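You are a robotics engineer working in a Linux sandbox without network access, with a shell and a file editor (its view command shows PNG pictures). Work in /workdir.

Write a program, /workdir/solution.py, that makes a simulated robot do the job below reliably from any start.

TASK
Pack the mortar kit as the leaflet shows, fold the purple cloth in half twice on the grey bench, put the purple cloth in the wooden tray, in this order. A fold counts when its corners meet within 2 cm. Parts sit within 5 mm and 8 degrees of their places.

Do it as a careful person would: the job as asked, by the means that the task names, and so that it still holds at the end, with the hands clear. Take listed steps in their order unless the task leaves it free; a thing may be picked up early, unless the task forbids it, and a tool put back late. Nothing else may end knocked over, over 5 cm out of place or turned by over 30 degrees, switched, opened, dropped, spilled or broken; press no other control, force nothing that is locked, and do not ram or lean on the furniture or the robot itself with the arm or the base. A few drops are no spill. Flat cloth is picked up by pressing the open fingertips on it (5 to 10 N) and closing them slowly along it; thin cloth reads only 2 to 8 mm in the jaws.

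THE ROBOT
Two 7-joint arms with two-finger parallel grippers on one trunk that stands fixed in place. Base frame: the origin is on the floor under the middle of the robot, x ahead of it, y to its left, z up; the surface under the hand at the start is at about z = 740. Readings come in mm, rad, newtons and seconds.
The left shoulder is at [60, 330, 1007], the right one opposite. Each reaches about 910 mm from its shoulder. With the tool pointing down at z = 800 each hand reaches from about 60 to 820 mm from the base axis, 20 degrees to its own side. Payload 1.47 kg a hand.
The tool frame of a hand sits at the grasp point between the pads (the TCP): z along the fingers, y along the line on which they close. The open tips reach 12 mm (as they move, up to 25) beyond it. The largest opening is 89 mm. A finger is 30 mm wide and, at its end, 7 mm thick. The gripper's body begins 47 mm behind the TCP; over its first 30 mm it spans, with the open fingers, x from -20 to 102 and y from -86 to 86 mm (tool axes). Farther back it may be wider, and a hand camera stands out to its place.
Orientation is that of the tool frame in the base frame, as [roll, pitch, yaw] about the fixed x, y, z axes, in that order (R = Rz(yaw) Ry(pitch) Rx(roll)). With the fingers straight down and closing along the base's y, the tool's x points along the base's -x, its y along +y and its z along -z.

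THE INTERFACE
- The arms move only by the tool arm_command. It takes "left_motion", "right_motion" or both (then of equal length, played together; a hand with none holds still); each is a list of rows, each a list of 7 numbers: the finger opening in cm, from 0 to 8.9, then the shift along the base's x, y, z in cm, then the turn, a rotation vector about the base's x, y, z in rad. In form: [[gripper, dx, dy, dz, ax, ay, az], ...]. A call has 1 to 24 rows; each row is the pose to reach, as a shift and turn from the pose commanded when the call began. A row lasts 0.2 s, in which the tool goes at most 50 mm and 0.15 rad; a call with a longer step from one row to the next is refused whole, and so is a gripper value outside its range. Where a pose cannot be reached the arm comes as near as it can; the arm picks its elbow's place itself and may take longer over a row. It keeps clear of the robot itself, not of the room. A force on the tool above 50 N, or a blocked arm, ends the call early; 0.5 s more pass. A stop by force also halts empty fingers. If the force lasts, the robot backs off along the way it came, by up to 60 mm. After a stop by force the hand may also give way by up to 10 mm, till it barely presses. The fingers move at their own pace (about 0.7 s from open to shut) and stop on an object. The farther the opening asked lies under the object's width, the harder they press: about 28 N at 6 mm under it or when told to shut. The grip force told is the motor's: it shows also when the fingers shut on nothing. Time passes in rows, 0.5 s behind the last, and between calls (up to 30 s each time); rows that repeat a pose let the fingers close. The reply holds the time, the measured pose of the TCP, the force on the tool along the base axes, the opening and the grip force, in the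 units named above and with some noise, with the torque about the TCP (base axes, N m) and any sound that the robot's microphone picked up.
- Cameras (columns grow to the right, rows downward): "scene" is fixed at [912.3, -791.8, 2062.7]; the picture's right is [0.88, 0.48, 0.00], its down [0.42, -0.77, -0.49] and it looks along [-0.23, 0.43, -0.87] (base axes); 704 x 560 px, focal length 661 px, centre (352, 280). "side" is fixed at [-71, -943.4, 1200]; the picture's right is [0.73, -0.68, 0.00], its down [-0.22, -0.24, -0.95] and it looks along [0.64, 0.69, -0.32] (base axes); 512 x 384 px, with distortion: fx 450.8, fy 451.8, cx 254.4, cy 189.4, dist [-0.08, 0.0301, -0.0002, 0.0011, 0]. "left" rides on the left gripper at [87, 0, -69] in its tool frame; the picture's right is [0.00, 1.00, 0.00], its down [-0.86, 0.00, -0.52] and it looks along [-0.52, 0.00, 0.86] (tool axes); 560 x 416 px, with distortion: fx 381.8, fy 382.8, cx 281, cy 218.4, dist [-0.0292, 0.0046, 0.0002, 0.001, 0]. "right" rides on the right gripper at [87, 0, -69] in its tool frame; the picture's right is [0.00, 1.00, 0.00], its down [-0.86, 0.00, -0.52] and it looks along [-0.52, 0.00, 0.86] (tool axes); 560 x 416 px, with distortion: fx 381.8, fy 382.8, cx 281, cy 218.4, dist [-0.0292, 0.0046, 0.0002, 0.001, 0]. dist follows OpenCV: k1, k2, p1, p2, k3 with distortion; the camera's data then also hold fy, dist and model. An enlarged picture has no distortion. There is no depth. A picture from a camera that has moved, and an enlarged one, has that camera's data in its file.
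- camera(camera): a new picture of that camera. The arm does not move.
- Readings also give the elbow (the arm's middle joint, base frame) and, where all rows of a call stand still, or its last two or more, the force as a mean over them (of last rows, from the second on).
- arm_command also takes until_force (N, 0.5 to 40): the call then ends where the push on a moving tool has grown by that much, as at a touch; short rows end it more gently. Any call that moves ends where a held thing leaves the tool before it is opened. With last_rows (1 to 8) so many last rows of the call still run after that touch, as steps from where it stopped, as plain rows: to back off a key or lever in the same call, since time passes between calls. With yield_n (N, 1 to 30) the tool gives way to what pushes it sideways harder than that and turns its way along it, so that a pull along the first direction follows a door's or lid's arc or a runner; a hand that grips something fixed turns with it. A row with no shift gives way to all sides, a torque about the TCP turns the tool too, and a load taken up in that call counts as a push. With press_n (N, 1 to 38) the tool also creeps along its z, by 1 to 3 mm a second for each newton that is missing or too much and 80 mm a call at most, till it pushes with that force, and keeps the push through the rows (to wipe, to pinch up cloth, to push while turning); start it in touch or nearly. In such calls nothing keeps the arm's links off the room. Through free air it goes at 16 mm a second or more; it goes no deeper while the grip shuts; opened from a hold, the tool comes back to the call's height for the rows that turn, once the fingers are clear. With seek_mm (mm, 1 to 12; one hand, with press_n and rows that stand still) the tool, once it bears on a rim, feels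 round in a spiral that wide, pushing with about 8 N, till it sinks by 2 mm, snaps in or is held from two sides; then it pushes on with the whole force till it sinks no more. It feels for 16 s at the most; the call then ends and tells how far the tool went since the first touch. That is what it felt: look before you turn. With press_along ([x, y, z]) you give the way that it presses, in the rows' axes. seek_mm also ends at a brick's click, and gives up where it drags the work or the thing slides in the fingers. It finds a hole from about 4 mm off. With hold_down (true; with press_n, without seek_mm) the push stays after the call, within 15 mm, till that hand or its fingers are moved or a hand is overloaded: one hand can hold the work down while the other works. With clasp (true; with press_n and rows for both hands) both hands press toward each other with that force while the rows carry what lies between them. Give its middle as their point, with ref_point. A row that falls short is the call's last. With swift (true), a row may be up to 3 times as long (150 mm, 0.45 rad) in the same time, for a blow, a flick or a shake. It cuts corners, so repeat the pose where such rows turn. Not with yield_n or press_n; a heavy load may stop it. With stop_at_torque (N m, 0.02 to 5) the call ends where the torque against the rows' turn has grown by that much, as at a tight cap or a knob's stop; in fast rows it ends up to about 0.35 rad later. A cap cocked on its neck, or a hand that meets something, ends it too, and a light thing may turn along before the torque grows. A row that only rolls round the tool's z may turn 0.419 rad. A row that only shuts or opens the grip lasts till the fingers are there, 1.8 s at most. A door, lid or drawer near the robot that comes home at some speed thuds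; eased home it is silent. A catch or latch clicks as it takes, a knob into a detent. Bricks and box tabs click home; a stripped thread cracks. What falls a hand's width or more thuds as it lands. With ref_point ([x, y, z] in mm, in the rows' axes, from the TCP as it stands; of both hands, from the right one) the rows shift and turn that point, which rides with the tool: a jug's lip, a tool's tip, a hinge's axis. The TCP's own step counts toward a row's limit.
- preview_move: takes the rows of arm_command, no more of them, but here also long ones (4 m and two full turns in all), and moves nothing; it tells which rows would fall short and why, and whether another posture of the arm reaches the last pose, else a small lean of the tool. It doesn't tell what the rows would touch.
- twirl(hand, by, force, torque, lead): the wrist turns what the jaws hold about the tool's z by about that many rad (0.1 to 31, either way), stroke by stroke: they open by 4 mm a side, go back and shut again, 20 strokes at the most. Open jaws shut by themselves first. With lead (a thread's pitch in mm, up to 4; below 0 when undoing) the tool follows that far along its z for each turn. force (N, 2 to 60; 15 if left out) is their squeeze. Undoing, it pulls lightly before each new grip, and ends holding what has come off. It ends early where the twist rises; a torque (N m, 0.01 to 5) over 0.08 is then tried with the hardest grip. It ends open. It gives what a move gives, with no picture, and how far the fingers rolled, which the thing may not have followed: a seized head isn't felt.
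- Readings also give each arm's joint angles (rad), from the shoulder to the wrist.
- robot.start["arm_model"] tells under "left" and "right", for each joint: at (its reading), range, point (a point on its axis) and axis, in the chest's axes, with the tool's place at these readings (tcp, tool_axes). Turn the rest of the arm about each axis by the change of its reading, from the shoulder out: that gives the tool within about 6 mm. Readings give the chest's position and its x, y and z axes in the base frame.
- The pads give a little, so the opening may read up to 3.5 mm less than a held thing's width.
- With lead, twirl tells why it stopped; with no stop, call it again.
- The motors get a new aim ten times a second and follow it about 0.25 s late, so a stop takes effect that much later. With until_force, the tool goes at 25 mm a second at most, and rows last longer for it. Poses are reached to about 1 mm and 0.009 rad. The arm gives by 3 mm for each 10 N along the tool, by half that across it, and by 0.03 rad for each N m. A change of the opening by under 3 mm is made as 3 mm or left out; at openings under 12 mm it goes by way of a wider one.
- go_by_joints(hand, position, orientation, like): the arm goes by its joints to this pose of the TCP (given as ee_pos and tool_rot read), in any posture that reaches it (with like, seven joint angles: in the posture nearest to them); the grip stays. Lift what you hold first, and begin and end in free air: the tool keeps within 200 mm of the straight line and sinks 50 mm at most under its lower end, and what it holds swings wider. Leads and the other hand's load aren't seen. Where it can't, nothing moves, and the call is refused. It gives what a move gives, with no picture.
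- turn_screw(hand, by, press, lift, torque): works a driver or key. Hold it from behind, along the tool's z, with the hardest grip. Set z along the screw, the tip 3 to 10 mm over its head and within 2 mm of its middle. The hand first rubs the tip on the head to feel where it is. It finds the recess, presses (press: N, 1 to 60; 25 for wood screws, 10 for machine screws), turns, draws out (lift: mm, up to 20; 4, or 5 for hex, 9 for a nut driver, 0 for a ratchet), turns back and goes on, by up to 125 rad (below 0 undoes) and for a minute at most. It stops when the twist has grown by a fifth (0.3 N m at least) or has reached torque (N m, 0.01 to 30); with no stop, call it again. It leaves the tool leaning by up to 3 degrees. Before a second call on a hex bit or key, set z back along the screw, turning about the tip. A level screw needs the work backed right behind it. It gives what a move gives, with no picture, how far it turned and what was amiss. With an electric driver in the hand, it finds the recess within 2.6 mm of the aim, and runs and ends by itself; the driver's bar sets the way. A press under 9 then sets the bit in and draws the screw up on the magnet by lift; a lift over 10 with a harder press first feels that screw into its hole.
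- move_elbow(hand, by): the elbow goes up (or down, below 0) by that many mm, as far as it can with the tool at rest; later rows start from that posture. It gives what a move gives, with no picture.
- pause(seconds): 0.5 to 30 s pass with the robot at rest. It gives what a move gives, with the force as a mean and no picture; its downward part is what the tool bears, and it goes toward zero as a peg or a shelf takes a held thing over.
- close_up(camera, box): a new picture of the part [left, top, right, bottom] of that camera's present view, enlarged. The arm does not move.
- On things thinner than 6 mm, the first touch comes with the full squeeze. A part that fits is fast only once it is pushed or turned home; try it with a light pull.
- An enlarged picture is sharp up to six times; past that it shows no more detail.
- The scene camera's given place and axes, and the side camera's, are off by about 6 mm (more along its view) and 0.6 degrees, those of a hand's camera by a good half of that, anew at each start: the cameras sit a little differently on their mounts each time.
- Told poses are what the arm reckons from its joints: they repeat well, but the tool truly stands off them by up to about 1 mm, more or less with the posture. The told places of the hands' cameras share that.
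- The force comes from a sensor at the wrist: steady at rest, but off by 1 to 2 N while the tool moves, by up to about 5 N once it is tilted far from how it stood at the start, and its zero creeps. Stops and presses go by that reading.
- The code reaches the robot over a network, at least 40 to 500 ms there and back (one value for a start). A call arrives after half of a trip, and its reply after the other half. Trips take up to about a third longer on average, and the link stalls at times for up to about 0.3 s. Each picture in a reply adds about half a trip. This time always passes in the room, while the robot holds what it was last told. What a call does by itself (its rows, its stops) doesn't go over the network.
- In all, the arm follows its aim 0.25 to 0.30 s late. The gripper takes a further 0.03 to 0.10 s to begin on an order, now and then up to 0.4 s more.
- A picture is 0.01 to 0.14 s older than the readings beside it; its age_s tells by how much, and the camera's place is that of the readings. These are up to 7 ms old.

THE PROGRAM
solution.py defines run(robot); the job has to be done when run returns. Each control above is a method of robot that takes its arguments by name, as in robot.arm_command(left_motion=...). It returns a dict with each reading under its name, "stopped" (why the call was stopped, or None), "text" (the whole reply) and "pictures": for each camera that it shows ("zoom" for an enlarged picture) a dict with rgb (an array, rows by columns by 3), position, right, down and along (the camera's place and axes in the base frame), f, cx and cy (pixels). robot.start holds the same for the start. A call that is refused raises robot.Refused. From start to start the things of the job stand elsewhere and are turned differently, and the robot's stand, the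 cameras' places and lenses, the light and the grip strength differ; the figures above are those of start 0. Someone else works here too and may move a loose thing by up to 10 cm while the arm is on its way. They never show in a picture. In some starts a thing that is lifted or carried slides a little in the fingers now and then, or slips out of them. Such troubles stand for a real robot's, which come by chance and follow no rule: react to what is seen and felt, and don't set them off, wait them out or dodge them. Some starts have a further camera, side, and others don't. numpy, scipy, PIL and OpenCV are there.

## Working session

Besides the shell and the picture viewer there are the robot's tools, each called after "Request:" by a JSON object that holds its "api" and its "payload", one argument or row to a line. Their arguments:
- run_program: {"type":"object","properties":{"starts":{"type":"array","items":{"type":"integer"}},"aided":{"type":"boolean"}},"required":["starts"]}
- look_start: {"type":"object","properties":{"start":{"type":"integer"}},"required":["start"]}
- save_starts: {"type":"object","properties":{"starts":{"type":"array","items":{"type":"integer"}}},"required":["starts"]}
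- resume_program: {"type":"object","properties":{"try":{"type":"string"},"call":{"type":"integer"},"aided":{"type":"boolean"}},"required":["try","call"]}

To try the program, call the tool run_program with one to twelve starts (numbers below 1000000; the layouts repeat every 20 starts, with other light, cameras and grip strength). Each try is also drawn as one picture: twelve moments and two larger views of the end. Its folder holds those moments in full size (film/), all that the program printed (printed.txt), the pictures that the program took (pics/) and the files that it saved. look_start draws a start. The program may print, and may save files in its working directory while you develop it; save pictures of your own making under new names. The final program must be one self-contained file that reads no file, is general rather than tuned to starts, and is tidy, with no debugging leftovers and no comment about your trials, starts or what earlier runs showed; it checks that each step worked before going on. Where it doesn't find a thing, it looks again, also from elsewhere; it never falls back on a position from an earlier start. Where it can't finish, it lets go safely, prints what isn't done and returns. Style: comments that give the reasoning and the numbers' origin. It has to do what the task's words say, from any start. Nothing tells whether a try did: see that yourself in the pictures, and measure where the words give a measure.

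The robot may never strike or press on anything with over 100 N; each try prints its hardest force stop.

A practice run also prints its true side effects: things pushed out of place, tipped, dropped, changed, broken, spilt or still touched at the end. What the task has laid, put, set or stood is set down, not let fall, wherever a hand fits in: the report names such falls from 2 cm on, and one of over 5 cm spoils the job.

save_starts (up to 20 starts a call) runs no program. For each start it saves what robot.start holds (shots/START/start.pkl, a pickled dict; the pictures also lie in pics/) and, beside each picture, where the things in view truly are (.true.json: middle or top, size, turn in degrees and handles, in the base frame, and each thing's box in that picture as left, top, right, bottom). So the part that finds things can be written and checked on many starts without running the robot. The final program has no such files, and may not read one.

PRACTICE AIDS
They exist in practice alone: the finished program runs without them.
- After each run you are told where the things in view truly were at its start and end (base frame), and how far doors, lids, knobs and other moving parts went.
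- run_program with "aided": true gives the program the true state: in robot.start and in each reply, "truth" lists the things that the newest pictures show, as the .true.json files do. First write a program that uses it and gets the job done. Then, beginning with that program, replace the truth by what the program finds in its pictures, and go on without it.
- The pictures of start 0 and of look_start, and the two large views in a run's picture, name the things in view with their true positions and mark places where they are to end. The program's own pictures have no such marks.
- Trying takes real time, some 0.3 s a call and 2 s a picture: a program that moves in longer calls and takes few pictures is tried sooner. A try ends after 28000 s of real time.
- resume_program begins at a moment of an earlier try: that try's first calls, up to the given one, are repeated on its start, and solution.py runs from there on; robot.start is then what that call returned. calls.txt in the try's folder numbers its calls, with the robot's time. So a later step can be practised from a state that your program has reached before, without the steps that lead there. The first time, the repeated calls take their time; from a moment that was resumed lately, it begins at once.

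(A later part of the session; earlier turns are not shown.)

```bash
cd /workdir && wc -l src/*.py && cat src/h_kit.py
```

```text
   48 src/a_head.py
  164 src/b_arms.py
  125 src/c_view.py
   78 src/d_calib.py
  185 src/e_shapes.py
  189 src/f_things.py
  125 src/g_scene.py
  282 src/h_kit.py
  360 src/i_cloth.py
   20 src/j_run.py
 1576 total
# ---------------------------------------------------------------------------- packing the kit

Part = namedtuple("Part", "width grip seat rim")
# In the leaflet's order.  width: across the jaws.  grip: the fingertips' place on the part (x, z),
# near its balance and just above where its seat's rim will be.  seat: its place on the board.
# rim: the height of the edge that it has to pass on its way in.
PARTS = {
    "mortar": Part(56, (0, 27), (-66.6, 49.6, 12), BOARD_TOP),
    "sieve": Part(56, (0, 16), (-66.6, 49.6, 43), 57),
    "cover": Part(18, (0, 15), (-66.6, 49.6, 64), 71),
    "pestle": Part(15, (0, 6.5), (37.5, 52.6, 19), BOARD_TOP),
    "brush": Part(19, (25, 6), (8.3, -9.3, 23), BOARD_TOP),
    "scoop": Part(30, (-15, 6), (17.7, -62.3, 23), BOARD_TOP),
}
JAW_ROOM = 16.0     # the jaws open this much wider than the part
SQUEEZE = 10.0      # ordering this much less than its width gives the full 28 N


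def overlap(name):
    """How far down the fingers reach on a part: it can sag by so much and still be held."""
    return SHAPES[name].height - PARTS[name].grip[1]


class Packer:
    """Packs the kit with the left hand, on whose side it lies."""

    hand = "left"

    def __init__(self, scene):
        self.scene, self.arms, self.things = scene, scene.arms, scene.things
        self.packed = set()

    def pack_all(self):
        self.measure_board()
        for name in PARTS:
            self.pack(name)
        self.check_all()

    def check_all(self):
        """Look over the packed kit and see to any part in doubt.  The cover vouches for the stack."""
        views = self.measure_board()
        for name in ("cover", "pestle", "brush", "scoop"):
            part = self.seat(name).refitted(views, 5.0, rise=5.0)
            if part.score < GOOD_FIT or not self.seated(part):
                self.pack(name)
        self.scene.park(self.hand)

    def pack(self, name):
        """Move a part until it is seen in its place; it may be moved away or slip on the way."""
        self.packed.discard(name)
        for _ in range(10):
            part = self.hover_over(name)
            if self.seated(part):
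                self.packed.add(name)
                return
            if self.pick(part):
                self.place(part)
        raise GiveUp(f"the {name} will not go into its place")

    def seat(self, name):
        board = self.things["board"]
        return Thing(name, board.world(PARTS[name].seat), board.yaw)

    def seated(self, part):
        """Well inside the task's 5 mm and 8 degrees; a part left on a rim stands 5 or more too high."""
        seat, period = self.seat(part.name), part.shape.period
        off = part.place - seat.place
        return (np.hypot(off[0], off[1]) < 4.2 and abs(off[2]) < 3.2
                and (not period or abs(wrap(part.yaw - seat.yaw, 0, period)) < 5))

    def move_board(self, board):
        """Take a new pose of the board; what is packed goes with it."""
        self.things["board"] = board
        self.things.update({name: self.seat(name) for name in self.packed})

    def measure_board(self):
        """Fit the board from close by and from opposite sides.  Returns the two views.

        The mean of the two fits is its place.  Half their difference is what the camera is still
        off by at this range, as that error turns with the hand.
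        """
        camera = self.arms.camera[self.hand]
        for _ in range(3):
            board, views = self.things["board"], []
            for yaw in wrap(board.yaw, -90, 180) + np.array([0.0, 180.0]):
                self.scene.travel(self.hand, pose(at_height(board.place + 15 * heading(yaw), TRAVEL), yaw, 89))
                views.append(self.arms.look(self.hand))
                self.hide_packed(views[-1])
            first, second = (board.refitted([view], 6.0) for view in views)
            error = (first.place - second.place) / 2
            if min(first.score, second.score) > GOOD_FIT and np.linalg.norm(error) < 4:
                self.move_board(Thing("board", first.place - error, (first.yaw + second.yaw) / 2))
                camera.mount[:3] -= views[0].told_axes.T @ error
                for view in views:
                    view.correct(camera)
                return views
            self.scene.search("board", self.hand)
            self.move_board(self.things["board"])
        raise GiveUp("the board cannot be measured")

    def hide_packed(self, view):
        view.hide([self.things[name].world(solid) for name in self.packed for solid in SHAPES[name].solids])

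    def grasp(self, part):
        """The hand's pose for gripping a part, turned so that it keeps clear of the neighbours."""
        spec = PARTS[part.name]
        tip = part.world([spec.grip[0], 0, spec.grip[1] - tip_short(spec.width)])
        ahead, opening = bearing(self.hand, tip), spec.width + JAW_ROOM
        if part.shape.period == 0:
            # The camera's side is best turned away from the leaflet and the wall.
            choices = [(yaw, abs(yaw + 90) / 100) for yaw in np.arange(-135.0, 91.0, 15.0)]
        elif part.shape.period == 180:
            choices = [(yaw, abs(yaw - ahead) / 100) for yaw in wrap(part.yaw + np.array([0, 180]), ahead)]
        else:
            # The camera sees more of a held brush or scoop from its working end.
            choices = [(wrap(part.yaw + 180, ahead), 0), (wrap(part.yaw, ahead), 1)]
        points = self.scene.obstacles(part.name)

        def merit(choice):
            gap, over = box_gaps(tip, choice[0], hand_boxes(opening), points)
            return np.min(gap[over > -2], initial=10.0) - choice[1]

        yaw = max((choice for choice in choices if abs(choice[0] - ahead) < WRIST_RANGE), key=merit)[0]
        return pose(tip, yaw, opening)

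    def hover_over(self, name):
        """Bring the hand over a part, turned as for the grip, and measure the part from there."""
        for _ in range(6):
            guess = self.things[name]
            grasp = self.grasp(guess)
            yaws = [grasp[3]]
            if guess.place[2] > BENCH + 4:
                # Its height is unknown, which takes a second line of sight.
                yaws.insert(0, grasp[3] - 80 * np.sign(grasp[3] - bearing(self.hand, grasp)))
            views = []
            for yaw in yaws:
                above = guess.place + UP * (guess.shape.height + 55) - 8 * heading(yaw)
                self.scene.travel(self.hand, pose(in_reach(self.hand, above), yaw, 89))
                views.append(self.arms.look(self.hand))
            if not self.scene.find(name, views, guess.place):
                self.look_wider(name)
                continue
            part = self.things[name]
            if np.linalg.norm(part.place - guess.place) < 12 and (len(views) > 1 or part.place[2] == BENCH):
                return part
        raise GiveUp(f"the {name} cannot be measured")

    def look_wider(self, name):
        """Look for a part from higher up and from two sides, and failing that all over the bench."""
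        place, views = self.things[name].place, []
        for yaw in (-70.0, 30.0):
            above = in_reach(self.hand, at_height(place + 60 * heading(yaw), BENCH + 200))
            self.scene.travel(self.hand, pose(above, yaw, 89))
            views.append(self.arms.look(self.hand))
        if not self.scene.find(name, views, place, 200.0):
            self.scene.search(name, self.hand)

    def holds(self, name):
        return abs(self.arms.width(self.hand) - PARTS[name].width) < 4

    def let_go(self, name):
        self.arms.move(self.hand, opening=PARTS[name].width + JAW_ROOM - 4, rows=3)
        self.arms.move(self.hand, by=UP * 35, step=15.0)

    def pick(self, part):
        """Grip a part.  Returns whether it is in the jaws as planned."""
        arms, hand, grasp = self.arms, self.hand, self.grasp(part)
        top = part.place[2] + part.shape.height
        arms.through([{hand: np.r_[grasp[:2], height, grasp[3:]]} for height in (top + 40, top + 6)], step=30.0)
        # The last stretch stops at a touch, in case the part has been moved under a finger.
        arms.go({hand: grasp}, step=5.0, until_force=8.0)
        if np.linalg.norm(arms.tip(hand) - grasp[:3]) > 4:
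            arms.move(hand, by=UP * 35)
            return False
        arms.go({hand: grasp})
        arms.move(hand, opening=PARTS[part.name].width - SQUEEZE, rows=5)
        if not self.holds(part.name):
            self.let_go(part.name)
        return self.holds(part.name)

    def carry_rows(self, part, offset, goal):
        """Rows that take a held part to a pose as low as the things on the way allow.

        The straight way competes with ways round, as it is safer to pass the stack than to cross it.
        offset: the part's origin in the hand's level axes.
        """
        start, points = self.arms.now(self.hand), self.scene.obstacles(part.name)
        length, half = part.shape.plan[0][:, :2].max(0)
        boxes = hand_boxes(PARTS[part.name].width) + [(offset[0] - length, offset[0] + length, half, offset[2])]
        lowest = BENCH + 14 - offset[2]
        best = None
        for side in range(0, 360, 45):
            turned = np.r_[in_reach(self.hand, goal[:3] + 110 * heading(side)), goal[3:]]
            rows = np.array(between(start, turned, 20.0) + between(turned, goal, 20.0))
            for row in rows:
                gap, over = box_gaps(row[:3], row[3], boxes, points)
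                row[2] = max(lowest, row[2] + np.max(over[gap < 10], initial=-np.inf) + overlap(part.name) + 2)
            # Rise ahead of an obstacle and sink after it, by at most 15 a row.
            steps = np.abs(np.subtract.outer(np.arange(len(rows)), np.arange(len(rows))))
            rows[:, 2] = (rows[:, 2] - 15 * np.maximum(steps - 1, 0)).max(axis=1)
            cost = (np.square(rows[:, 2] - lowest + 30) * np.linalg.norm(np.diff(
                np.r_[[start], rows][:, :2], axis=0), axis=1)).sum()
            if best is None or cost < best[0]:
                best = cost, rows
        rows = list(best[1])
        return between(start, np.r_[start[:2], rows[0][2], start[3:]], 15.0) + rows + between(rows[-1], goal)

    def in_hand(self, part, offset, twist, view):
        """The held part's place and turn, or None.  It may have slid along or down the jaws, or pitched."""
        yaw, sag = self.arms.now(self.hand)[3], overlap(part.name) / 2
        along, across = heading(yaw), heading(yaw + 90)

        def posed(q):
            pitch = Rot.from_rotvec(across * q[3] / 50)
            shift = q[0] * along + q[1] * across + q[2] * UP
            return view.tip + shift + pitch.apply(spin(yaw).apply(offset)), pitch * spin(yaw + twist)

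        # One view tells a slide from the pose of the grip only roughly, so it has to fit clearly better.
        unmoved = fit(part.shape, [view], posed, [1, 1.5, 0, 0], 0.08)[1]
        q, score = fit(part.shape, [view], lambda q: posed(q - [0, 0, sag, 0]), [9, 1.5, sag + 1, 6], 0.08)
        if score > max(unmoved + 0.07, GOOD_FIT):
            return posed(q * [1, 0, 1, 1] - [0, 0, sag, 0])
        return posed(np.zeros(4)) if unmoved > 0.3 else None

    def carry(self, part, offset, twist, place, yaw):
        """Bring the held part over a place.  If it slips out, find it again and return False."""
        arms, hand, name = self.arms, self.hand, part.name
        above = place + UP * (overlap(name) + 2) - spin(yaw).apply(offset)
        for _ in range(2):
            why = arms.play({hand: self.carry_rows(part, offset, pose(above, yaw, arms.opening[hand]))})
            if not self.holds(name):
                self.things[name] = Thing(name, at_height(arms.tip(hand), BENCH), arms.now(hand)[3] + twist)
                self.scene.rise(hand)
                self.look_wider(name)
                return False
            if not why:
                return True
        raise GiveUp(f"the way of the {name} is blocked")

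    def place(self, part):
        """Carry the gripped part to its seat and set it down; leaves a guess of where it ends."""
        arms, hand, name, seat = self.arms, self.hand, part.name, self.seat(part.name)
        first_yaw = arms.now(hand)[3]
        offset = spin(-first_yaw).apply(part.place - arms.tip(hand)) * [1, 0, 1]    # the jaws centre it
        twist = 180 * round((part.yaw - first_yaw) / 180)
        yaw = wrap(seat.yaw - twist, bearing(hand, seat.place), part.shape.period) if part.shape.period else -90.0
        if not self.carry(part, offset, twist, at_height(seat.place, BENCH + PARTS[name].rim), yaw):
            return
        view = arms.look(hand)
        held = self.in_hand(part, offset, twist, view)
        if held:
            place, turn = held
            view.hide([place + turn.apply(np.concatenate(part.shape.solids))])
            self.hide_packed(view)
            board = self.things["board"].refitted([view], 3.0)
            if board.score > GOOD_FIT:
                self.move_board(board)
                return self.set_down(name, place + turn.apply(UP * 4) - view.tip)
        # The part or the board is not as it should be: put the part back and measure both anew.
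        if self.carry(part, offset, twist, part.place, first_yaw):
            arms.touch(hand, overlap(name) + 6)
            self.let_go(name)
        self.measure_board()

    def set_down(self, name, offset):
        """Lower the held part by touch, feeling round for the way in if it meets the rim."""
        arms, hand, spec, seat = self.arms, self.hand, PARTS[name], self.seat(name)
        yaw = arms.now(hand)[3]
        home = seat.place + UP * 4 - offset
        on_rim = home[2] + spec.rim - spec.seat[2]
        # The clearance is 1.7 or more each way, so steps of 1.8 cannot miss it.
        for along, across in ((0, 0), (1.8, 0), (-1.8, 0), (0, 1.5), (0, -1.5), (3.6, 0), (-3.6, 0), (0, 0)):
            aim = home + along * heading(yaw) + across * heading(yaw + 90)
            arms.move(hand, to=at_height(aim, max(on_rim + 5, arms.tip(hand)[2])))
            arms.go({hand: arms.target(hand, to=aim - UP * 4)}, step=2.0, until_force=3.0)
            if arms.tip(hand)[2] < on_rim - 2.5 or not self.holds(name):
                break
            arms.move(hand, by=UP * 5)
        self.let_go(name)
        self.things[name] = seat
```

```bash
cd /workdir && cat src/a_head.py src/b_arms.py
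```

```text
"""Pack the mortar kit, fold the purple cloth twice and lay it in the wooden tray.

Lengths are in mm and angles in degrees, in the base frame, unless a name says otherwise.
Everything is found with the two hand cameras, which first calibrate themselves on the
bench.  The left hand packs the kit; both hands fold and carry the cloth.
"""
from collections import namedtuple

import cv2
import numpy as np
from scipy import ndimage, optimize
from scipy.spatial.transform import Rotation as Rot

BENCH = 740.0                       # height of the bench top, from the robot's description
UP = np.array([0.0, 0.0, 1.0])
SHOULDER = {"left": np.array([60.0, 330.0, 1007.0]), "right": np.array([60.0, -330.0, 1007.0])}


class GiveUp(Exception):
    """A step cannot be finished; the text says why."""


def unit(v):
    return np.asarray(v, float) / max(np.linalg.norm(v), 1e-9)


def heading(angle):
    """The level unit vector at this azimuth."""
    return np.array([np.cos(np.radians(angle)), np.sin(np.radians(angle)), 0.0])


def azimuth(v):
    return float(np.degrees(np.arctan2(v[1], v[0])))


def wrap(angle, about=0.0, period=360.0):
    """The equivalent of an angle that is nearest to `about`."""
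    return about + (angle - about + period / 2) % period - period / 2


def spin(angle):
    return Rot.from_euler("z", angle, degrees=True)


def at_height(p, z):
    return np.array([p[0], p[1], z], float)


# ---------------------------------------------------------------------------- arms
# A hand's pose is seven numbers: the place of the shut fingertips (x, y, z), the azimuth of
# the gripper's camera side, the lean (by how many degrees the fingers point toward +x and
# toward +y) and the opening.

TIP = np.array([0.0, 0.0, 25.0])    # the shut fingertips lie this far beyond the TCP
REACH = 690.0                       # level reach from the shoulder, 30 short of a straight elbow
WRIST_RANGE = 155.0                 # the last joint turns +-175 degrees; keep a margin


def tip_short(opening):
    """The fingers swing on links, so open tips end this much short of shut ones (touched off)."""
    return 25.0 - np.interp(opening, [0, 11, 20, 30, 45, 60, 75, 89],
                            [24.3, 25, 25.2, 25, 23.6, 21.4, 17, 12.2])


def tool_rotation(yaw, lean_x=0.0, lean_y=0.0):
    down = Rot.from_euler("x", 180, degrees=True)
    return Rot.from_rotvec([lean_y, -lean_x, 0], degrees=True) * spin(yaw) * down


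def pose(p, yaw, opening, lean=(0.0, 0.0)):
    return np.r_[p, yaw, lean[:2], opening].astype(float)


def bearing(hand, p):
    return azimuth(np.asarray(p)[:2] - SHOULDER[hand][:2])


def in_reach(hand, p):
    """The point itself, or the nearest one that the hand reaches pointing down."""
    d = np.asarray(p, float) - SHOULDER[hand]
    # The wrist is 272 above the fingertips and 76 short of them; upper arm and forearm add up to 649.
    most = min(REACH, 76 + np.sqrt(630 ** 2 - (d[2] + 272) ** 2))
    return at_height(SHOULDER[hand][:2] + unit(d[:2]) * np.clip(np.linalg.norm(d[:2]), 190, most), p[2])


def between(a, b, step=45.0, rows=1):
    """Rows from pose a (left out) to pose b, within a row's limits of 50 mm and 0.15 rad."""
    turn = np.linalg.norm(b[3:6] - a[3:6])
    way = np.linalg.norm(b[:3] - a[:3]) + np.radians(np.linalg.norm(b[4:6] - a[4:6])) * TIP[2]
    return list(np.linspace(a, b, max(rows, int(way / step) + 1, int(turn / 7.5) + 1) + 1)[1:])


class Arms:
    """Moves the hands by absolute poses and keeps the latest readings."""

    def __init__(self, robot):
        self.robot = robot
        self.state = robot.start
        self.camera = {hand: Camera() for hand in SHOULDER}
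        self.opening = {hand: 89.0 for hand in SHOULDER}        # as last ordered
        self.aim = {hand: None for hand in SHOULDER}            # ordered pose, where it is known

    def rotation(self, hand):
        return Rot.from_euler("xyz", self.state[hand + "_tool_rot"])

    def tip(self, hand):
        return np.array(self.state[hand + "_ee_pos"]) + self.rotation(hand).apply(TIP)

    def width(self, hand):
        return float(self.state[hand + "_gripper_width"])

    def grips(self, hand):
        """Whether something keeps the jaws from their order.  Cloth reads 2 or more, and nothing reads 0."""
        return self.width(hand) > self.opening[hand] + 1.0

    def measured(self, hand):
        fingers = self.rotation(hand).apply(UP)
        lean = unit(fingers[:2]) * np.degrees(np.arccos(np.clip(-fingers[2], -1, 1)))
        upright = Rot.from_rotvec([lean[1], -lean[0], 0], degrees=True).inv() * self.rotation(hand)
        # The last joint tells which of the yaw's equivalents the wrist is really at.
        roll = np.degrees(self.state[hand + "_joint angles"][6]) * (1 if hand == "left" else -1)
        yaw = wrap(azimuth(upright.apply([1, 0, 0])), roll + bearing(hand, self.tip(hand)))
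        return pose(self.tip(hand), yaw, self.opening[hand], lean)

    def now(self, hand):
        """The pose that the next rows start from."""
        return self.measured(hand) if self.aim[hand] is None else self.aim[hand].copy()

    def play(self, paths, **options):
        """Run rows of poses (hand -> rows).  Returns why the arm stopped early, or None."""
        count = max(len(rows) for rows in paths.values())
        for first in range(0, count, 24):
            motion, last = {}, {}
            for hand, rows in paths.items():
                start = self.now(hand)
                turn0 = tool_rotation(*start[3:6])
                motion[hand + "_motion"] = []
                for i in range(first, min(first + 24, count)):
                    last[hand] = np.array(rows[min(i, len(rows) - 1)], float)
                    turn = tool_rotation(*last[hand][3:6])
                    shift = last[hand][:3] - turn.apply(TIP) - start[:3] + turn0.apply(TIP)
                    motion[hand + "_motion"].append([float(np.clip(last[hand][6] / 10, 0, 8.9)),
                                                     *(shift / 10), *(turn * turn0.inv()).as_rotvec()])
            self.state = self.robot.arm_command(**motion, **options)
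            why = self.state["stopped"]
            for hand, row in last.items():
                self.opening[hand] = row[6]
                miss = np.linalg.norm(self.tip(hand) - row[:3])
                # After a stop or a press the robot has chosen its own aim: go by the readings.
                self.aim[hand] = None if why or options or miss > 1.8 else row
                if miss > 12 and not why and not options:
                    why = "fell short"
            if why:
                return why
        return None

    def target(self, hand, to=None, by=(0, 0, 0), yaw=None, lean=None, opening=None):
        """The present pose with some of its parts replaced."""
        a = self.now(hand)
        return pose((a[:3] if to is None else to) + np.asarray(by, float), a[3] if yaw is None else yaw,
                    a[6] if opening is None else opening, a[4:6] if lean is None else lean)

    def go(self, goals, step=45.0, rows=1, **options):
        """Move the hands (hand -> pose) in straight lines, together."""
        rows = max(len(between(self.now(h), goal, step, rows)) for h, goal in goals.items())
        return self.play({h: between(self.now(h), goal, step, rows) for h, goal in goals.items()}, **options)

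    def move(self, hand, step=45.0, rows=1, **parts):
        return self.go({hand: self.target(hand, **parts)}, step, rows)

    def through(self, stations, step=45.0):
        """Move the hands through several stations (each hand -> pose) in as few calls as possible."""
        last, paths = {hand: self.now(hand) for hand in stations[0]}, {hand: [] for hand in stations[0]}
        for goals in stations:
            rows = max(len(between(last[hand], goal, step)) for hand, goal in goals.items())
            for hand, goal in goals.items():
                paths[hand] += between(last[hand], goal, step, rows)
            last = goals
        return self.play(paths)

    def touch(self, hand, depth=20.0, force=3.0):
        """Lower the hand slowly till it meets something.  Returns whether it did."""
        return bool(self.go({hand: self.target(hand, by=-UP * depth)}, step=2.0, until_force=force))

    def settle(self, hand, p, yaw):
        """Go to an upright pose with the elbow above the line from shoulder to wrist.

        The arm picks its own elbow during rows and can wander to a joint's limit.  This plane
        posture is far from all of them.  The link lengths are those of the arm model.
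        """
        side = 1 if hand == "left" else -1
        d = np.asarray(p) + TIP - SHOULDER[hand]
        out, up = np.hypot(d[0], d[1]) - 76.0, d[2] + 247.0
        span, upper, fore = np.hypot(out, up), 297.7, 351.2
        j2 = np.pi / 2 - np.arctan2(up, out) - 0.177 - np.arccos(
            np.clip((upper ** 2 + span ** 2 - fore ** 2) / (2 * upper * span), -1, 1))
        j4 = 3.541 - np.arccos(np.clip((upper ** 2 + fore ** 2 - span ** 2) / (2 * upper * fore), -1, 1))
        swing = np.radians(bearing(hand, p))
        like = [-side * swing, j2, 0.0, j4, 0.0, np.pi - j2 - j4, side * (np.radians(yaw) - swing)]
        try:
            self.state = self.robot.go_by_joints(
                hand=hand, position=[float(v) for v in p + TIP], like=[float(v) for v in like],
                orientation=[float(v) for v in tool_rotation(yaw).as_euler("xyz")])
            self.aim[hand] = None
        except self.robot.Refused:
            self.move(hand, to=p, yaw=yaw, lean=(0, 0))

    def look(self, hand):
        picture = self.robot.camera(camera=hand)["pictures"][hand]
        return View(picture, self.camera[hand], self.tip(hand), self.rotation(hand), self.width(hand))
```

```bash
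cd /workdir && cat src/g_scene.py src/i_cloth.py src/j_run.py
```

```text
# ---------------------------------------------------------------------------- the scene

TRAVEL = BENCH + 115    # fingertips at this height pass over the full stack, which is 93 high
GOOD_FIT = 0.38         # the right thing in the right place scores 0.45 to 0.7

# Places of the left hand (x, y, yaw) from which it sees its side of the bench; the right hand
# mirrors them.  Opposite yaws serve the calibration.  The second round looks from elsewhere.
SURVEYS = [[(500, 330, -90), (480, 60, -90), (560, 150, 0), (480, 0, 90), (480, 380, 90)],
           [(560, 450, 20), (400, 330, -120), (640, 250, -30), (400, 120, 120), (560, -80, 0), (430, -120, 60)]]
SURVEY_HEIGHT = BENCH + 290     # above the leaflet, which is 266 high


def mirrored(hand, x, y, z):
    return np.array([x, y if hand == "left" else -y, z], float)


def hand_boxes(opening):
    """Boxes round the fingers and the gripper: back, front, half width, underside, from the tips."""
    return [(-15, 15, opening / 2 + 8, 0), (-15, 15, opening / 2 + 20, 14), (-56, 102, 86, 68)]


def box_gaps(tip, yaw, boxes, points):
    """For each box and point: their level distance, and the point's height over the underside."""
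    x, y, z = spin(-yaw).apply(points - tip).T
    back, front, half, underside = np.array(boxes, float).T[:, :, None]
    return np.maximum(np.maximum(back - x, x - front), np.abs(y) - half), z - underside


class Scene:
    """The things on the bench as last seen."""

    def __init__(self, arms):
        self.arms = arms
        self.things = {}
        self.cloth = None
        self.front = None       # the bench reaches at least this near to the robot

    def park(self, hand):
        """Put a hand out of the other's way, in a good posture."""
        self.rise(hand, SURVEY_HEIGHT - 90)
        self.arms.settle(hand, mirrored(hand, 400, 480, SURVEY_HEIGHT - 40), 0.0)

    def rise(self, hand, height=TRAVEL):
        tip = self.arms.tip(hand)
        if tip[2] < height - 2:
            self.arms.move(hand, to=at_height(tip, height), step=30.0)

    def let_go(self):
        """Set down whatever the hands hold, open them and lift them clear."""
        arms = self.arms
        holding = [hand for hand in SHOULDER if arms.grips(hand)]
        if holding:
            arms.go({hand: arms.target(hand, to=at_height(arms.tip(hand), BENCH + 4)) for hand in holding},
                    step=4.0, until_force=4.0)
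            arms.go({hand: arms.target(hand, opening=min(arms.width(hand) + 14, 89)) for hand in holding}, rows=4)
        for hand in SHOULDER:
            self.rise(hand, BENCH + 200)

    def travel(self, hand, goal):
        """Go to a pose by way of the travelling height."""
        start = self.arms.now(hand)
        over = [np.r_[p[:2], max(p[2], TRAVEL), p[3:]] for p in (start, goal)]
        why = self.arms.through([{hand: p} for p in over + [goal]])
        if why:
            self.rise(hand)
        return why is None

    def survey(self, hand, attempt=0):
        self.rise(hand, SURVEY_HEIGHT)
        views = []
        for x, y, yaw in SURVEYS[attempt % 2]:
            self.arms.move(hand, to=mirrored(hand, x, y, SURVEY_HEIGHT),
                           yaw=yaw if hand == "left" else -yaw, lean=(0, 0), opening=89)
            views.append(self.arms.look(hand))
        return views

    def find(self, name, views, around=None, reach=140.0):
        """Look for a thing in the views, everywhere or round a place.  Returns whether it was found."""
        low, high = ((180, -660), (790, 660)) if around is None else (around[:2] - reach, around[:2] + reach)
        others = [thing for other, thing in self.things.items() if other != name]
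        found = [thing for thing in candidates(name, views, low, high)
                 if not any(other.covers(thing.place, 4.0) for other in others)]
        board = self.things.get("board")
        if board and name in PARTS and (around is None or board.covers(around, reach)):
            # A part may also lie on the board, in its place or, after a slip, anywhere.
            for base in {BOARD_TOP, PARTS[name].seat[2]}:
                for thing in candidates(name, views, board.place - 115, board.place + 115, BENCH + base)[:2]:
                    if board.covers(thing.place) and thing.score > 0.2:
                        found.append(thing.refitted(views, 4.0, rise=6.0) if len(views) > 1 else thing)
        best = max(found, key=lambda thing: thing.score, default=None)
        if best is None or best.score < GOOD_FIT:
            return False
        self.things[name] = best
        return True

    def search(self, name, hand):
        """Find a thing that is not where it was expected, from both rounds of places if need be."""
        for attempt in range(3):
            if self.find(name, self.survey(hand, attempt)):
                return
        raise GiveUp(f"the {name} cannot be found")

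    def first_look(self):
        """Calibrate both cameras and find the tray, the board and the parts."""
        views = {}
        for hand in ("left", "right"):
            self.arms.settle(hand, mirrored(hand, 500, 330, SURVEY_HEIGHT), -90.0 if hand == "left" else 90.0)
        for hand in ("right", "left"):
            views[hand] = self.survey(hand)
            calibrate(self.arms.camera[hand], views[hand])
            if hand == "right":
                if not self.find("tray", views[hand]):
                    self.search("tray", hand)
                self.park(hand)
        self.cloth = find_cloth(views["left"] + views["right"])
        # Each find rules its place out for the next, so the least mistakable things come first.
        for name in ("board", "mortar", "cover", "sieve", "pestle", "brush", "scoop"):
            if not self.find(name, views["left"]):
                self.search(name, "left")
        self.front = self.obstacles()[:, 0].min()

    def obstacles(self, *but):
        return np.concatenate([thing.top_points() for name, thing in self.things.items() if name not in but])


# ---------------------------------------------------------------------------- folding the cloth

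BOTH = {"left": 1, "right": -1}     # on which side of the cloth each hand works
FLAT_PINCH = 54.0       # opening for gathering flat cloth; wider leaves a ridge, narrower slips
EDGE_PINCH = 46.0       # opening for pushing an edge up against the other finger
GRIP_LINE = 64.0        # the strip is held this far from its open side, just short of its middle
FLAP_END = 40.0         # the pinched hem unrolls to 44; the way into the tray takes the extra 4 back
FLAP_ARC = 160.0        # a little under the flap's length, so that it lifts without pulling
NEAREST_STRIP = 480.0   # with the strip's open side nearer than this the wrists meet the trunk
TRAY_FLOOR = BENCH + 5


class Mishap(Exception):
    """A move with the cloth has to be broken off."""


class Folder:
    """Folds the cloth and takes it to the tray.

    First fold: both hands pinch up the long middle line, so that the halves hang alike, and lay
    them down as a strip.  Second fold: the right hand turns the strip's right end, the flap, over
    onto its left end.  Then it nips the round side of the packet and draws it into the tray, the
    corners trailing.  Each step is repeated from a fresh look until the cloth is seen as it should be.
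    """

    def __init__(self, scene):
        self.scene, self.arms, self.things = scene, scene.arms, scene.things
        self.depth = self.length = None     # the open cloth's sides
        self.hem_raised = False             # whether the flap has been pinched in vain
        self.doubted = np.zeros(3)          # where the cloth was measured before it last seemed moved

    def first_fold(self):
        for _ in range(5):
            cloth = self.see_ends()
            if self.depth is None:
                self.depth, self.length = cloth.depth, cloth.length
            if self.is_strip(cloth):
                return
            if cloth.depth < 0.75 * self.depth or cloth.length < 0.9 * self.length:
                break
            self.attempt(self.lift_and_lay, cloth)
        raise GiveUp("the cloth does not come to lie in even halves")

    def second_fold(self):
        self.scene.park("left")
        self.arms.settle("right", mirrored("right", 450, 200, BENCH + 200), 0.0)
        for _ in range(5):
            cloth = self.see_folded()
            # A flap that is short here, even on its near side, slides further back on the way to the tray.
            if self.is_packet(cloth) and self.even_up({18: 9.0, 90: 10.5}):
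                return
            if not self.is_strip(cloth):
                break
            self.attempt(self.turn_over, cloth)
        raise GiveUp("the corners do not meet in the second fold")

    def transfer(self):
        for _ in range(5):
            self.see_tray()
            packet, tray = self.see_folded(), self.things["tray"]
            if not self.is_packet(packet):
                break
            if all(tray.covers(corner, -2.0) for corner in packet.corners) and self.even_up({18: 13.0}):
                return
            if any(tray.covers(corner, 30.0) for corner in packet.corners):
                break
            self.attempt(self.draw_into_tray, packet)
        raise GiveUp("the cloth does not come to lie folded inside the tray")

    def attempt(self, move, cloth):
        try:
            move(cloth)
        except Mishap:
            self.scene.let_go()

    def check(self, why, *holding):
        """Break off if an arm has run into something, or if one of these hands has lost the cloth."""
        collided = why and "fell short" not in why and "left the tool" not in why
        if collided or not all(self.arms.grips(hand) for hand in holding):
            raise Mishap

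    def check_unmoved(self, cloth, *hands):
        """Break off if the cloth seems moved, unless a new measure has already shown that to be false."""
        if np.linalg.norm(cloth.centre - self.doubted) < 4:
            return
        if any(cloth.has_moved(self.arms.look(hand)) for hand in hands):
            self.doubted = cloth.centre
            raise Mishap

    # -- looking

    def floor(self, p):
        return TRAY_FLOOR if self.things["tray"].covers(p) else BENCH

    def see(self, stations):
        """Find the cloth from poses that depend on where it lies; stations(cloth) gives hand -> pose."""
        for attempt in range(4):
            guess = self.scene.cloth
            if guess:
                goals = {hand: np.r_[in_reach(hand, p[:3]), p[3:]] for hand, p in stations(guess).items()}
                for hand in goals:
                    self.scene.rise(hand)
                self.arms.go(goals)
                views = [self.arms.look(hand) for hand in goals]
                self.scene.cloth = cloth = find_cloth(views, self.floor(guess.centre) + 2, guess.yaw)
                if cloth and cloth.whole and np.linalg.norm(cloth.centre - guess.centre) < 25:
                    return cloth
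            if not self.scene.cloth or attempt:
                self.scene.park("left")
                self.scene.cloth = find_cloth(self.scene.survey("right", attempt))
        raise GiveUp("the cloth cannot be seen as a whole")

    def see_ends(self):
        """Each hand looks at the end that it would grip."""
        for hand, side in BOTH.items():
            self.scene.rise(hand, BENCH + 200)
            self.arms.settle(hand, mirrored(hand, 450, 330, BENCH + 200), -90.0 * side)
        return self.see(lambda cloth: {
            hand: pose(at_height(cloth.centre + side * cloth.left * (cloth.length / 2 - 15), BENCH + 200),
                       cloth.yaw - 90 * side, 89) for hand, side in BOTH.items()})

    def see_folded(self):
        """The right hand's camera looks straight down on the folded cloth's open side."""
        return self.see(lambda cloth: {"right": pose(at_height(
            cloth.centre + cloth.ahead * (cloth.depth / 2 - 35), BENCH + 70 + cloth.length / 2), cloth.yaw, 89)})

    def see_tray(self):
        """Make sure of where the tray stands, from the same side as the way into it is worked."""
        tray, yaw = self.things["tray"], azimuth(self.tray_axis()) + 90
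        above = in_reach("right", at_height(tray.place + 60 * heading(yaw), BENCH + 240))
        self.scene.travel("right", pose(above, yaw, 89))
        if not self.scene.find("tray", [self.arms.look("right")], tray.place):
            self.scene.search("tray", "right")

    def is_strip(self, cloth):
        """Corners that miss each other by 2 cm make the strip deeper or longer by 1 cm or more."""
        return (abs(cloth.depth - self.depth / 2) < 10 and abs(cloth.length - self.length) < 16
                and cloth.square > 0.85)

    def is_packet(self, cloth):
        """The layers fan out at the round side, which adds up to 1 cm to the depth."""
        return (abs(cloth.depth - self.depth / 2) < 20 and abs(cloth.length - self.length / 2) < 16
                and cloth.square > 0.82)

    # -- the first fold

    def pinch(self, cloth, poses, shift, force):
        """Press the open fingertips on the cloth and close them slowly, the hands moving by shift."""
        arms, paths = self.arms, {}
        for height in (75, 12):
            self.check(arms.go({hand: np.r_[p[:2], BENCH + height - tip_short(p[6]), p[3:]]
                                for hand, p in poses.items()}))
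        self.check_unmoved(cloth, *poses)
        for hand in poses:
            arms.touch(hand)
            start = arms.now(hand)
            end = arms.target(hand, by=shift, opening=0)
            rows = np.r_[[start] * 3, np.linspace(start, end, 7 if np.any(shift) else 11), [end] * 3]
            rows[:, 2] += tip_short(start[6]) - tip_short(rows[:, 6])
            paths[hand] = rows
        self.check(arms.play(paths, press_n=force), *poses)

    def strip_place(self, cloth):
        """Where the middle of the strip's open side is to lie.

        The strip and the fingers that work round it must keep off board and tray, and all must be
        in reach.  Within that, it is best in line with the tray and near where the cloth lies.
        """
        half, width, tray = self.length / 2, self.depth / 2, self.things["tray"]
        room = np.concatenate([dotted(contour(profile, 0), 12.0)[0] for profile in (
            [(-width - 45, half + 6), (45, half + 6)], [(-GRIP_LINE - 15, half + 36), (-GRIP_LINE + 15, half + 36)])])
        nearest = max(self.scene.front + width + 20, NEAREST_STRIP)
        places = Grid((nearest, cloth.centre[1] - 90), (nearest + 200, cloth.centre[1] + 90), 5.0)
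        places = places.points(BENCH).reshape(-1, 3)
        entry = tray.place - 200 * self.tray_axis()
        cost = np.abs(places[:, 0] - GRIP_LINE - min(entry[0], 520)) + 0.3 * np.abs(places[:, 1] - cloth.centre[1])
        for thing in (self.things["board"], tray):
            own = thing.own((places[:, None] + room).reshape(-1, 3))[:, :2]
            gap = (np.abs(own) - thing.shape.plan[0][:, :2].max(0)).max(1).reshape(len(places), -1).min(1)
            cost += 30 * np.maximum(10 - gap, 0)
        for hand, far in (("right", (-14, half, 0)), ("left", (-GRIP_LINE, 80, 0))):
            cost += 30 * np.maximum(np.linalg.norm((places + far - SHOULDER[hand])[:, :2], axis=1) - REACH + 10, 0)
        return places[cost.argmin()]

    def lift_and_lay(self, cloth):
        arms, ahead, poses = self.arms, heading(0), {}
        for (hand, side), corners in zip(BOTH.items(), (cloth.corners[2:], cloth.corners[:2])):
            # The fingers take in the hem, unless the tray or the board stands right beside it.
            for inside in (11, 17, 23, 29):
                grip = corners.mean(0) - side * cloth.left * inside
                if not any(self.things[name].covers(grip, 22.0) for name in ("tray", "board")):
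                    break
            poses[hand] = pose(grip, cloth.yaw - 90 * side, FLAT_PINCH)
        goal = self.strip_place(cloth)
        self.pinch(cloth, poses, np.zeros(3), 8.0)
        grips = [arms.tip(hand) for hand in BOTH]
        middle, yaw = np.mean(grips, axis=0), azimuth(grips[0] - grips[1]) - 90
        # The cloth does not stretch: 2 mm of slack a side keeps it from being pulled out of the jaws.
        half = np.linalg.norm(grips[0] - grips[1]) / 2 - 2
        hang = self.depth / 2 - FLAT_PINCH / 2
        end = goal - ahead * (hang + 2)

        def both(p, height, yaw=0.0, lean=0.0, opening=0.0):
            return {hand: pose(at_height(p, BENCH + height) + side * half * heading(yaw + 90),
                               yaw - 90 * side, opening, (lean, 0)) for hand, side in BOTH.items()}

        # Up till it hangs clear of board and tray, over, and down toward the robot so that it trails.
        self.check(arms.through([both(middle, hang + 40, yaw), both(end + ahead * 180, hang + 40)], 18.0), *BOTH)
        self.check(arms.go(both(end + ahead * 180, hang + 40), rows=3), *BOTH)
        self.check(arms.go(both(end + ahead * 86, hang - 20, lean=6), rows=10), *BOTH)
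        self.scene.cloth = Outline(goal - ahead * self.depth / 4, 0.0, self.depth / 2, self.length)
        self.check(arms.go(both(end, 16, lean=20), rows=14))
        arms.go(both(end, 16, lean=20, opening=24), rows=4)
        # Drawing the open fingers on toward the robot smooths the crease out.
        self.check(arms.go(both(end - ahead * 47, 31, lean=20, opening=24), step=12.0))
        arms.go(both(end - ahead * 47, 115, opening=24))

    # -- the second fold

    def turn_over(self, strip):
        arms, hand, corner = self.arms, "right", strip.corners[2]
        start, end = strip.corners[1:3] - strip.ahead * GRIP_LINE
        # The outer finger starts just off the edge and pushes it up against the inner one, which stays.
        self.pinch(strip, {hand: pose(start + strip.left * (EDGE_PINCH / 2 - 5), strip.yaw, EDGE_PINCH)},
                   strip.left * EDGE_PINCH / 2, 14.0 if self.hem_raised else 10.0)
        if arms.width(hand) < 4.2 and not self.hem_raised:
            # Two layers, each doubled, read over 5.  A harder press gets the outer finger down to
            # the lower one; the raised hem then stands undoubled in the jaws and reads thin again.
            self.hem_raised = True
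            arms.move(hand, by=UP * 3 - strip.left * 13, opening=26, rows=4)
            raise Mishap
        # A triangular way keeps the cloth slack, so that the lower half is hardly dragged along.
        start, end = arms.tip(hand), at_height(end - strip.left * (FLAP_END + 4), BENCH + 18)
        share = np.linspace(0, 1, 25)[1:, None]
        way = start + share * (end - start) + FLAP_ARC * UP * np.maximum(1 - np.hypot(2 * share - 1, 0.06), 0)
        self.check(arms.play({hand: [pose(p, strip.yaw, 0) for p in way]}), hand)
        # The lower corner still shows, and the flap follows it if it has been dragged.
        lower = find_cloth([arms.look(hand)], BENCH + 3, strip.yaw)
        if lower:
            found = lower.points[(lower.points @ (strip.ahead + strip.left)).argmax()]
            corner = found if np.linalg.norm(found - corner) < 30 else corner
        release = corner - strip.ahead * (GRIP_LINE + 1) - strip.left * FLAP_END
        self.scene.cloth = Outline(strip.centre + strip.left * self.length / 4, strip.yaw, strip.depth, self.length / 2)
        self.check(arms.move(hand, to=at_height(release, BENCH + 15), rows=2))
        arms.move(hand, opening=26, rows=4)
        self.check(arms.move(hand, by=strip.left * 45, step=10.0))
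        arms.move(hand, by=UP * 45)
        self.press_hem(at_height(corner, BENCH + 2), strip)

    def press_hem(self, corner, cloth):
        """The pinch leaves the hem bent up; stroke it flat with the shut fingers, a finger's width at a time."""
        arms, hand = self.arms, "right"
        for back in (14, 48, 82):
            spot = corner - cloth.ahead * back
            way = [pose(at_height(spot - cloth.left * inside, corner[2] + height), cloth.yaw, 0)
                   for inside, height in ((36, 38), (36, 12), (8, 7))]
            self.check(arms.play({hand: between(arms.now(hand), way[0], rows=3) + between(*way[:2], rows=2)
                                  + between(*way[1:], rows=4)}))
            arms.play({hand: [arms.now(hand)] * 4}, press_n=6.0)
            arms.move(hand, by=UP * 30)

    def even_up(self, allowed):
        """Draw the flap out where it ends too short.  Returns whether the corners meet.

        allowed: distance from the open side -> how far the lower layers may show there.
        """
        for strokes_left in (2, 1, 0):
            packet = self.scene.cloth
            above = at_height(packet.corners[2] - packet.ahead * 60 - packet.left * 15, BENCH + 110)
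            self.arms.go({"right": pose(above, packet.yaw, 89)})
            view = self.arms.look("right")
            short = [back for back in allowed if np.ptp(packet.hem_ends(view, back)) > allowed[back]]
            if not short or not strokes_left:
                # The top corner stands about 10 above the others, which leaves 17 of the task's 2 cm.
                # The wavy band spans about 56; more shows of it where a layer lies askew or too far.
                return np.ptp(packet.hem_ends(view, 18)) < 17 and packet.band_span() < 76
            self.draw_flap(packet, view, max(short[0], 50))
            self.see_folded()

    def draw_flap(self, packet, view, back):
        """One finger pins the lower layers just outside the flap; the other slides the flap up to it."""
        arms, hand, opening, floor = self.arms, "right", 28.0, self.floor(packet.centre)
        flap, longest = packet.hem_ends(view, back)
        stroke = np.clip(longest - flap - 3, 8, 14)     # more would pinch the flap up
        spot = packet.corners[2] - packet.ahead * back + packet.left * (flap + 4 - opening / 2)
        arms.go({hand: pose(at_height(spot, floor + 35), packet.yaw, opening)}, rows=4)
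        arms.touch(hand, 40.0)
        if arms.tip(hand)[2] < floor + 10:      # else a finger has met the tray's rim
            start, end = arms.now(hand), arms.target(hand, by=packet.left * stroke / 2, opening=opening - stroke)
            arms.play({hand: [start] * 3 + between(start, end, rows=4) + [end] * 2}, press_n=3.0)
            # The outer finger gives way, so that the hem is not wedged in and lifted.
            arms.move(hand, by=UP * 4 + packet.left * 5, opening=opening - stroke + 10, rows=3)
        arms.move(hand, by=UP * 40, step=10.0)

    # -- into the tray

    def tray_axis(self):
        """The way into the tray: across its longer sides, away from the cloth."""
        return heading(wrap(self.things["tray"].yaw + 90, -90, 180))

    def nip(self, packet):
        """Hold the packet down with the left hand and take its round side in the right one.

        Pinching from above misses the lowest layer, so the hand leans over till one finger lies on
        the bench, and that finger pushes the fold in between the jaws.  The lean is nearly the most
        that keeps the gripper's body off the bench.
        """
        arms, left, lean = self.arms, packet.left, 52.0
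        nose = at_height(packet.edge(packet.corners[2] - packet.ahead * 62, -left), BENCH)
        fingers = left * np.sin(np.radians(lean)) - UP * np.cos(np.radians(lean))
        closing = np.cross(fingers, packet.ahead)
        closing *= np.sign(closing[2])

        def lower_finger_at(inside, height, opening):
            gap = max(opening, 7.0)
            tip = nose + left * inside + UP * (height + 7 * closing[2]) + closing * gap / 2 + fingers * tip_short(gap)
            return pose(tip, packet.yaw, opening, left * lean)

        def holder_at(inside, height):
            return pose(nose + left * inside + UP * height, packet.yaw, 0, -left * 20)

        self.check(arms.go({"right": lower_finger_at(-10, 60, 24)}))
        self.check_unmoved(packet, "right")
        self.check(arms.go({"left": holder_at(140, 110)}))
        self.check(arms.go({"left": holder_at(80, 16), "right": lower_finger_at(-10, 7, 24)}))
        arms.touch("left", force=8.0)
        arms.touch("right", force=2.0)
        bench = arms.tip("right")[2] - lower_finger_at(-10, 0, 24)[2]
        self.check(arms.go({"right": lower_finger_at(14, bench, 24)}, rows=5))
        shut = lower_finger_at(18, bench + 3, 0)
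        why = arms.play({"right": between(arms.now("right"), shut, rows=5) + [shut] * 3})
        arms.go({"left": holder_at(110, 60)})
        self.scene.park("left")
        self.check(why, "right")

    def draw_into_tray(self, packet):
        """Draw the packet along the bench and over the rim.  Its layers would part if it hung freely."""
        arms, hand = self.arms, "right"
        self.nip(packet)
        start, tray, axis = arms.now(hand), self.things["tray"], self.tray_axis()
        first, last = at_height(start, BENCH), tray.place - axis * 150
        pull = np.linalg.norm(last - first) / 3
        rows = []
        for t in np.linspace(0, 1, 15)[1:]:
            # A cubic curve leaves along the packet and arrives along the tray's axis.
            p = ((1 - t) ** 2 * ((1 + 2 * t) * first - 3 * t * pull * packet.left)
                 + t ** 2 * ((3 - 2 * t) * last - 3 * (1 - t) * pull * axis))
            yaw = packet.yaw + t * (azimuth(axis) + 90 - packet.yaw)
            height = np.interp(t, [0, 0.6], [start[2], BENCH + 60])
            rows.append(pose(at_height(p, height), yaw, 0, heading(yaw + 90) * (52 - 27 * t)))
        self.check(arms.play({hand: rows}), hand)
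        self.scene.cloth = Outline(tray.place, azimuth(axis) + 90, packet.depth, packet.length)
        # The hand ends as near the far wall as its opening fingers allow, which brings the corners in.
        self.check(arms.move(hand, to=tray.place + axis * 52 + UP * 50, step=14.0))
        self.check(arms.move(hand, to=tray.place + axis * 72 + UP * 19, step=10.0))
        arms.move(hand, by=UP * 4, opening=24, rows=4)
        arms.move(hand, by=axis * 16 + UP * 30, step=8.0)
        arms.move(hand, by=UP * 80)


# ---------------------------------------------------------------------------- the job

def run(robot):
    scene = Scene(Arms(robot))
    packer, folder = Packer(scene), Folder(scene)
    steps = [("finding the things", scene.first_look),
             ("packing the mortar kit", packer.pack_all),
             ("the cloth's first fold", folder.first_fold),
             ("the cloth's second fold", folder.second_fold),
             ("putting the cloth in the tray", folder.transfer),
             ("the last check of the kit", packer.check_all)]
    try:
        while steps:
            steps[0][1]()
            steps.pop(0)
    except (GiveUp, robot.Refused) as reason:
        print(f"Stopped: {reason}.")
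    finally:
        print("Not done: " + "; ".join(text for text, _ in steps) + "." if steps else "The job is done.")
        scene.let_go()
```

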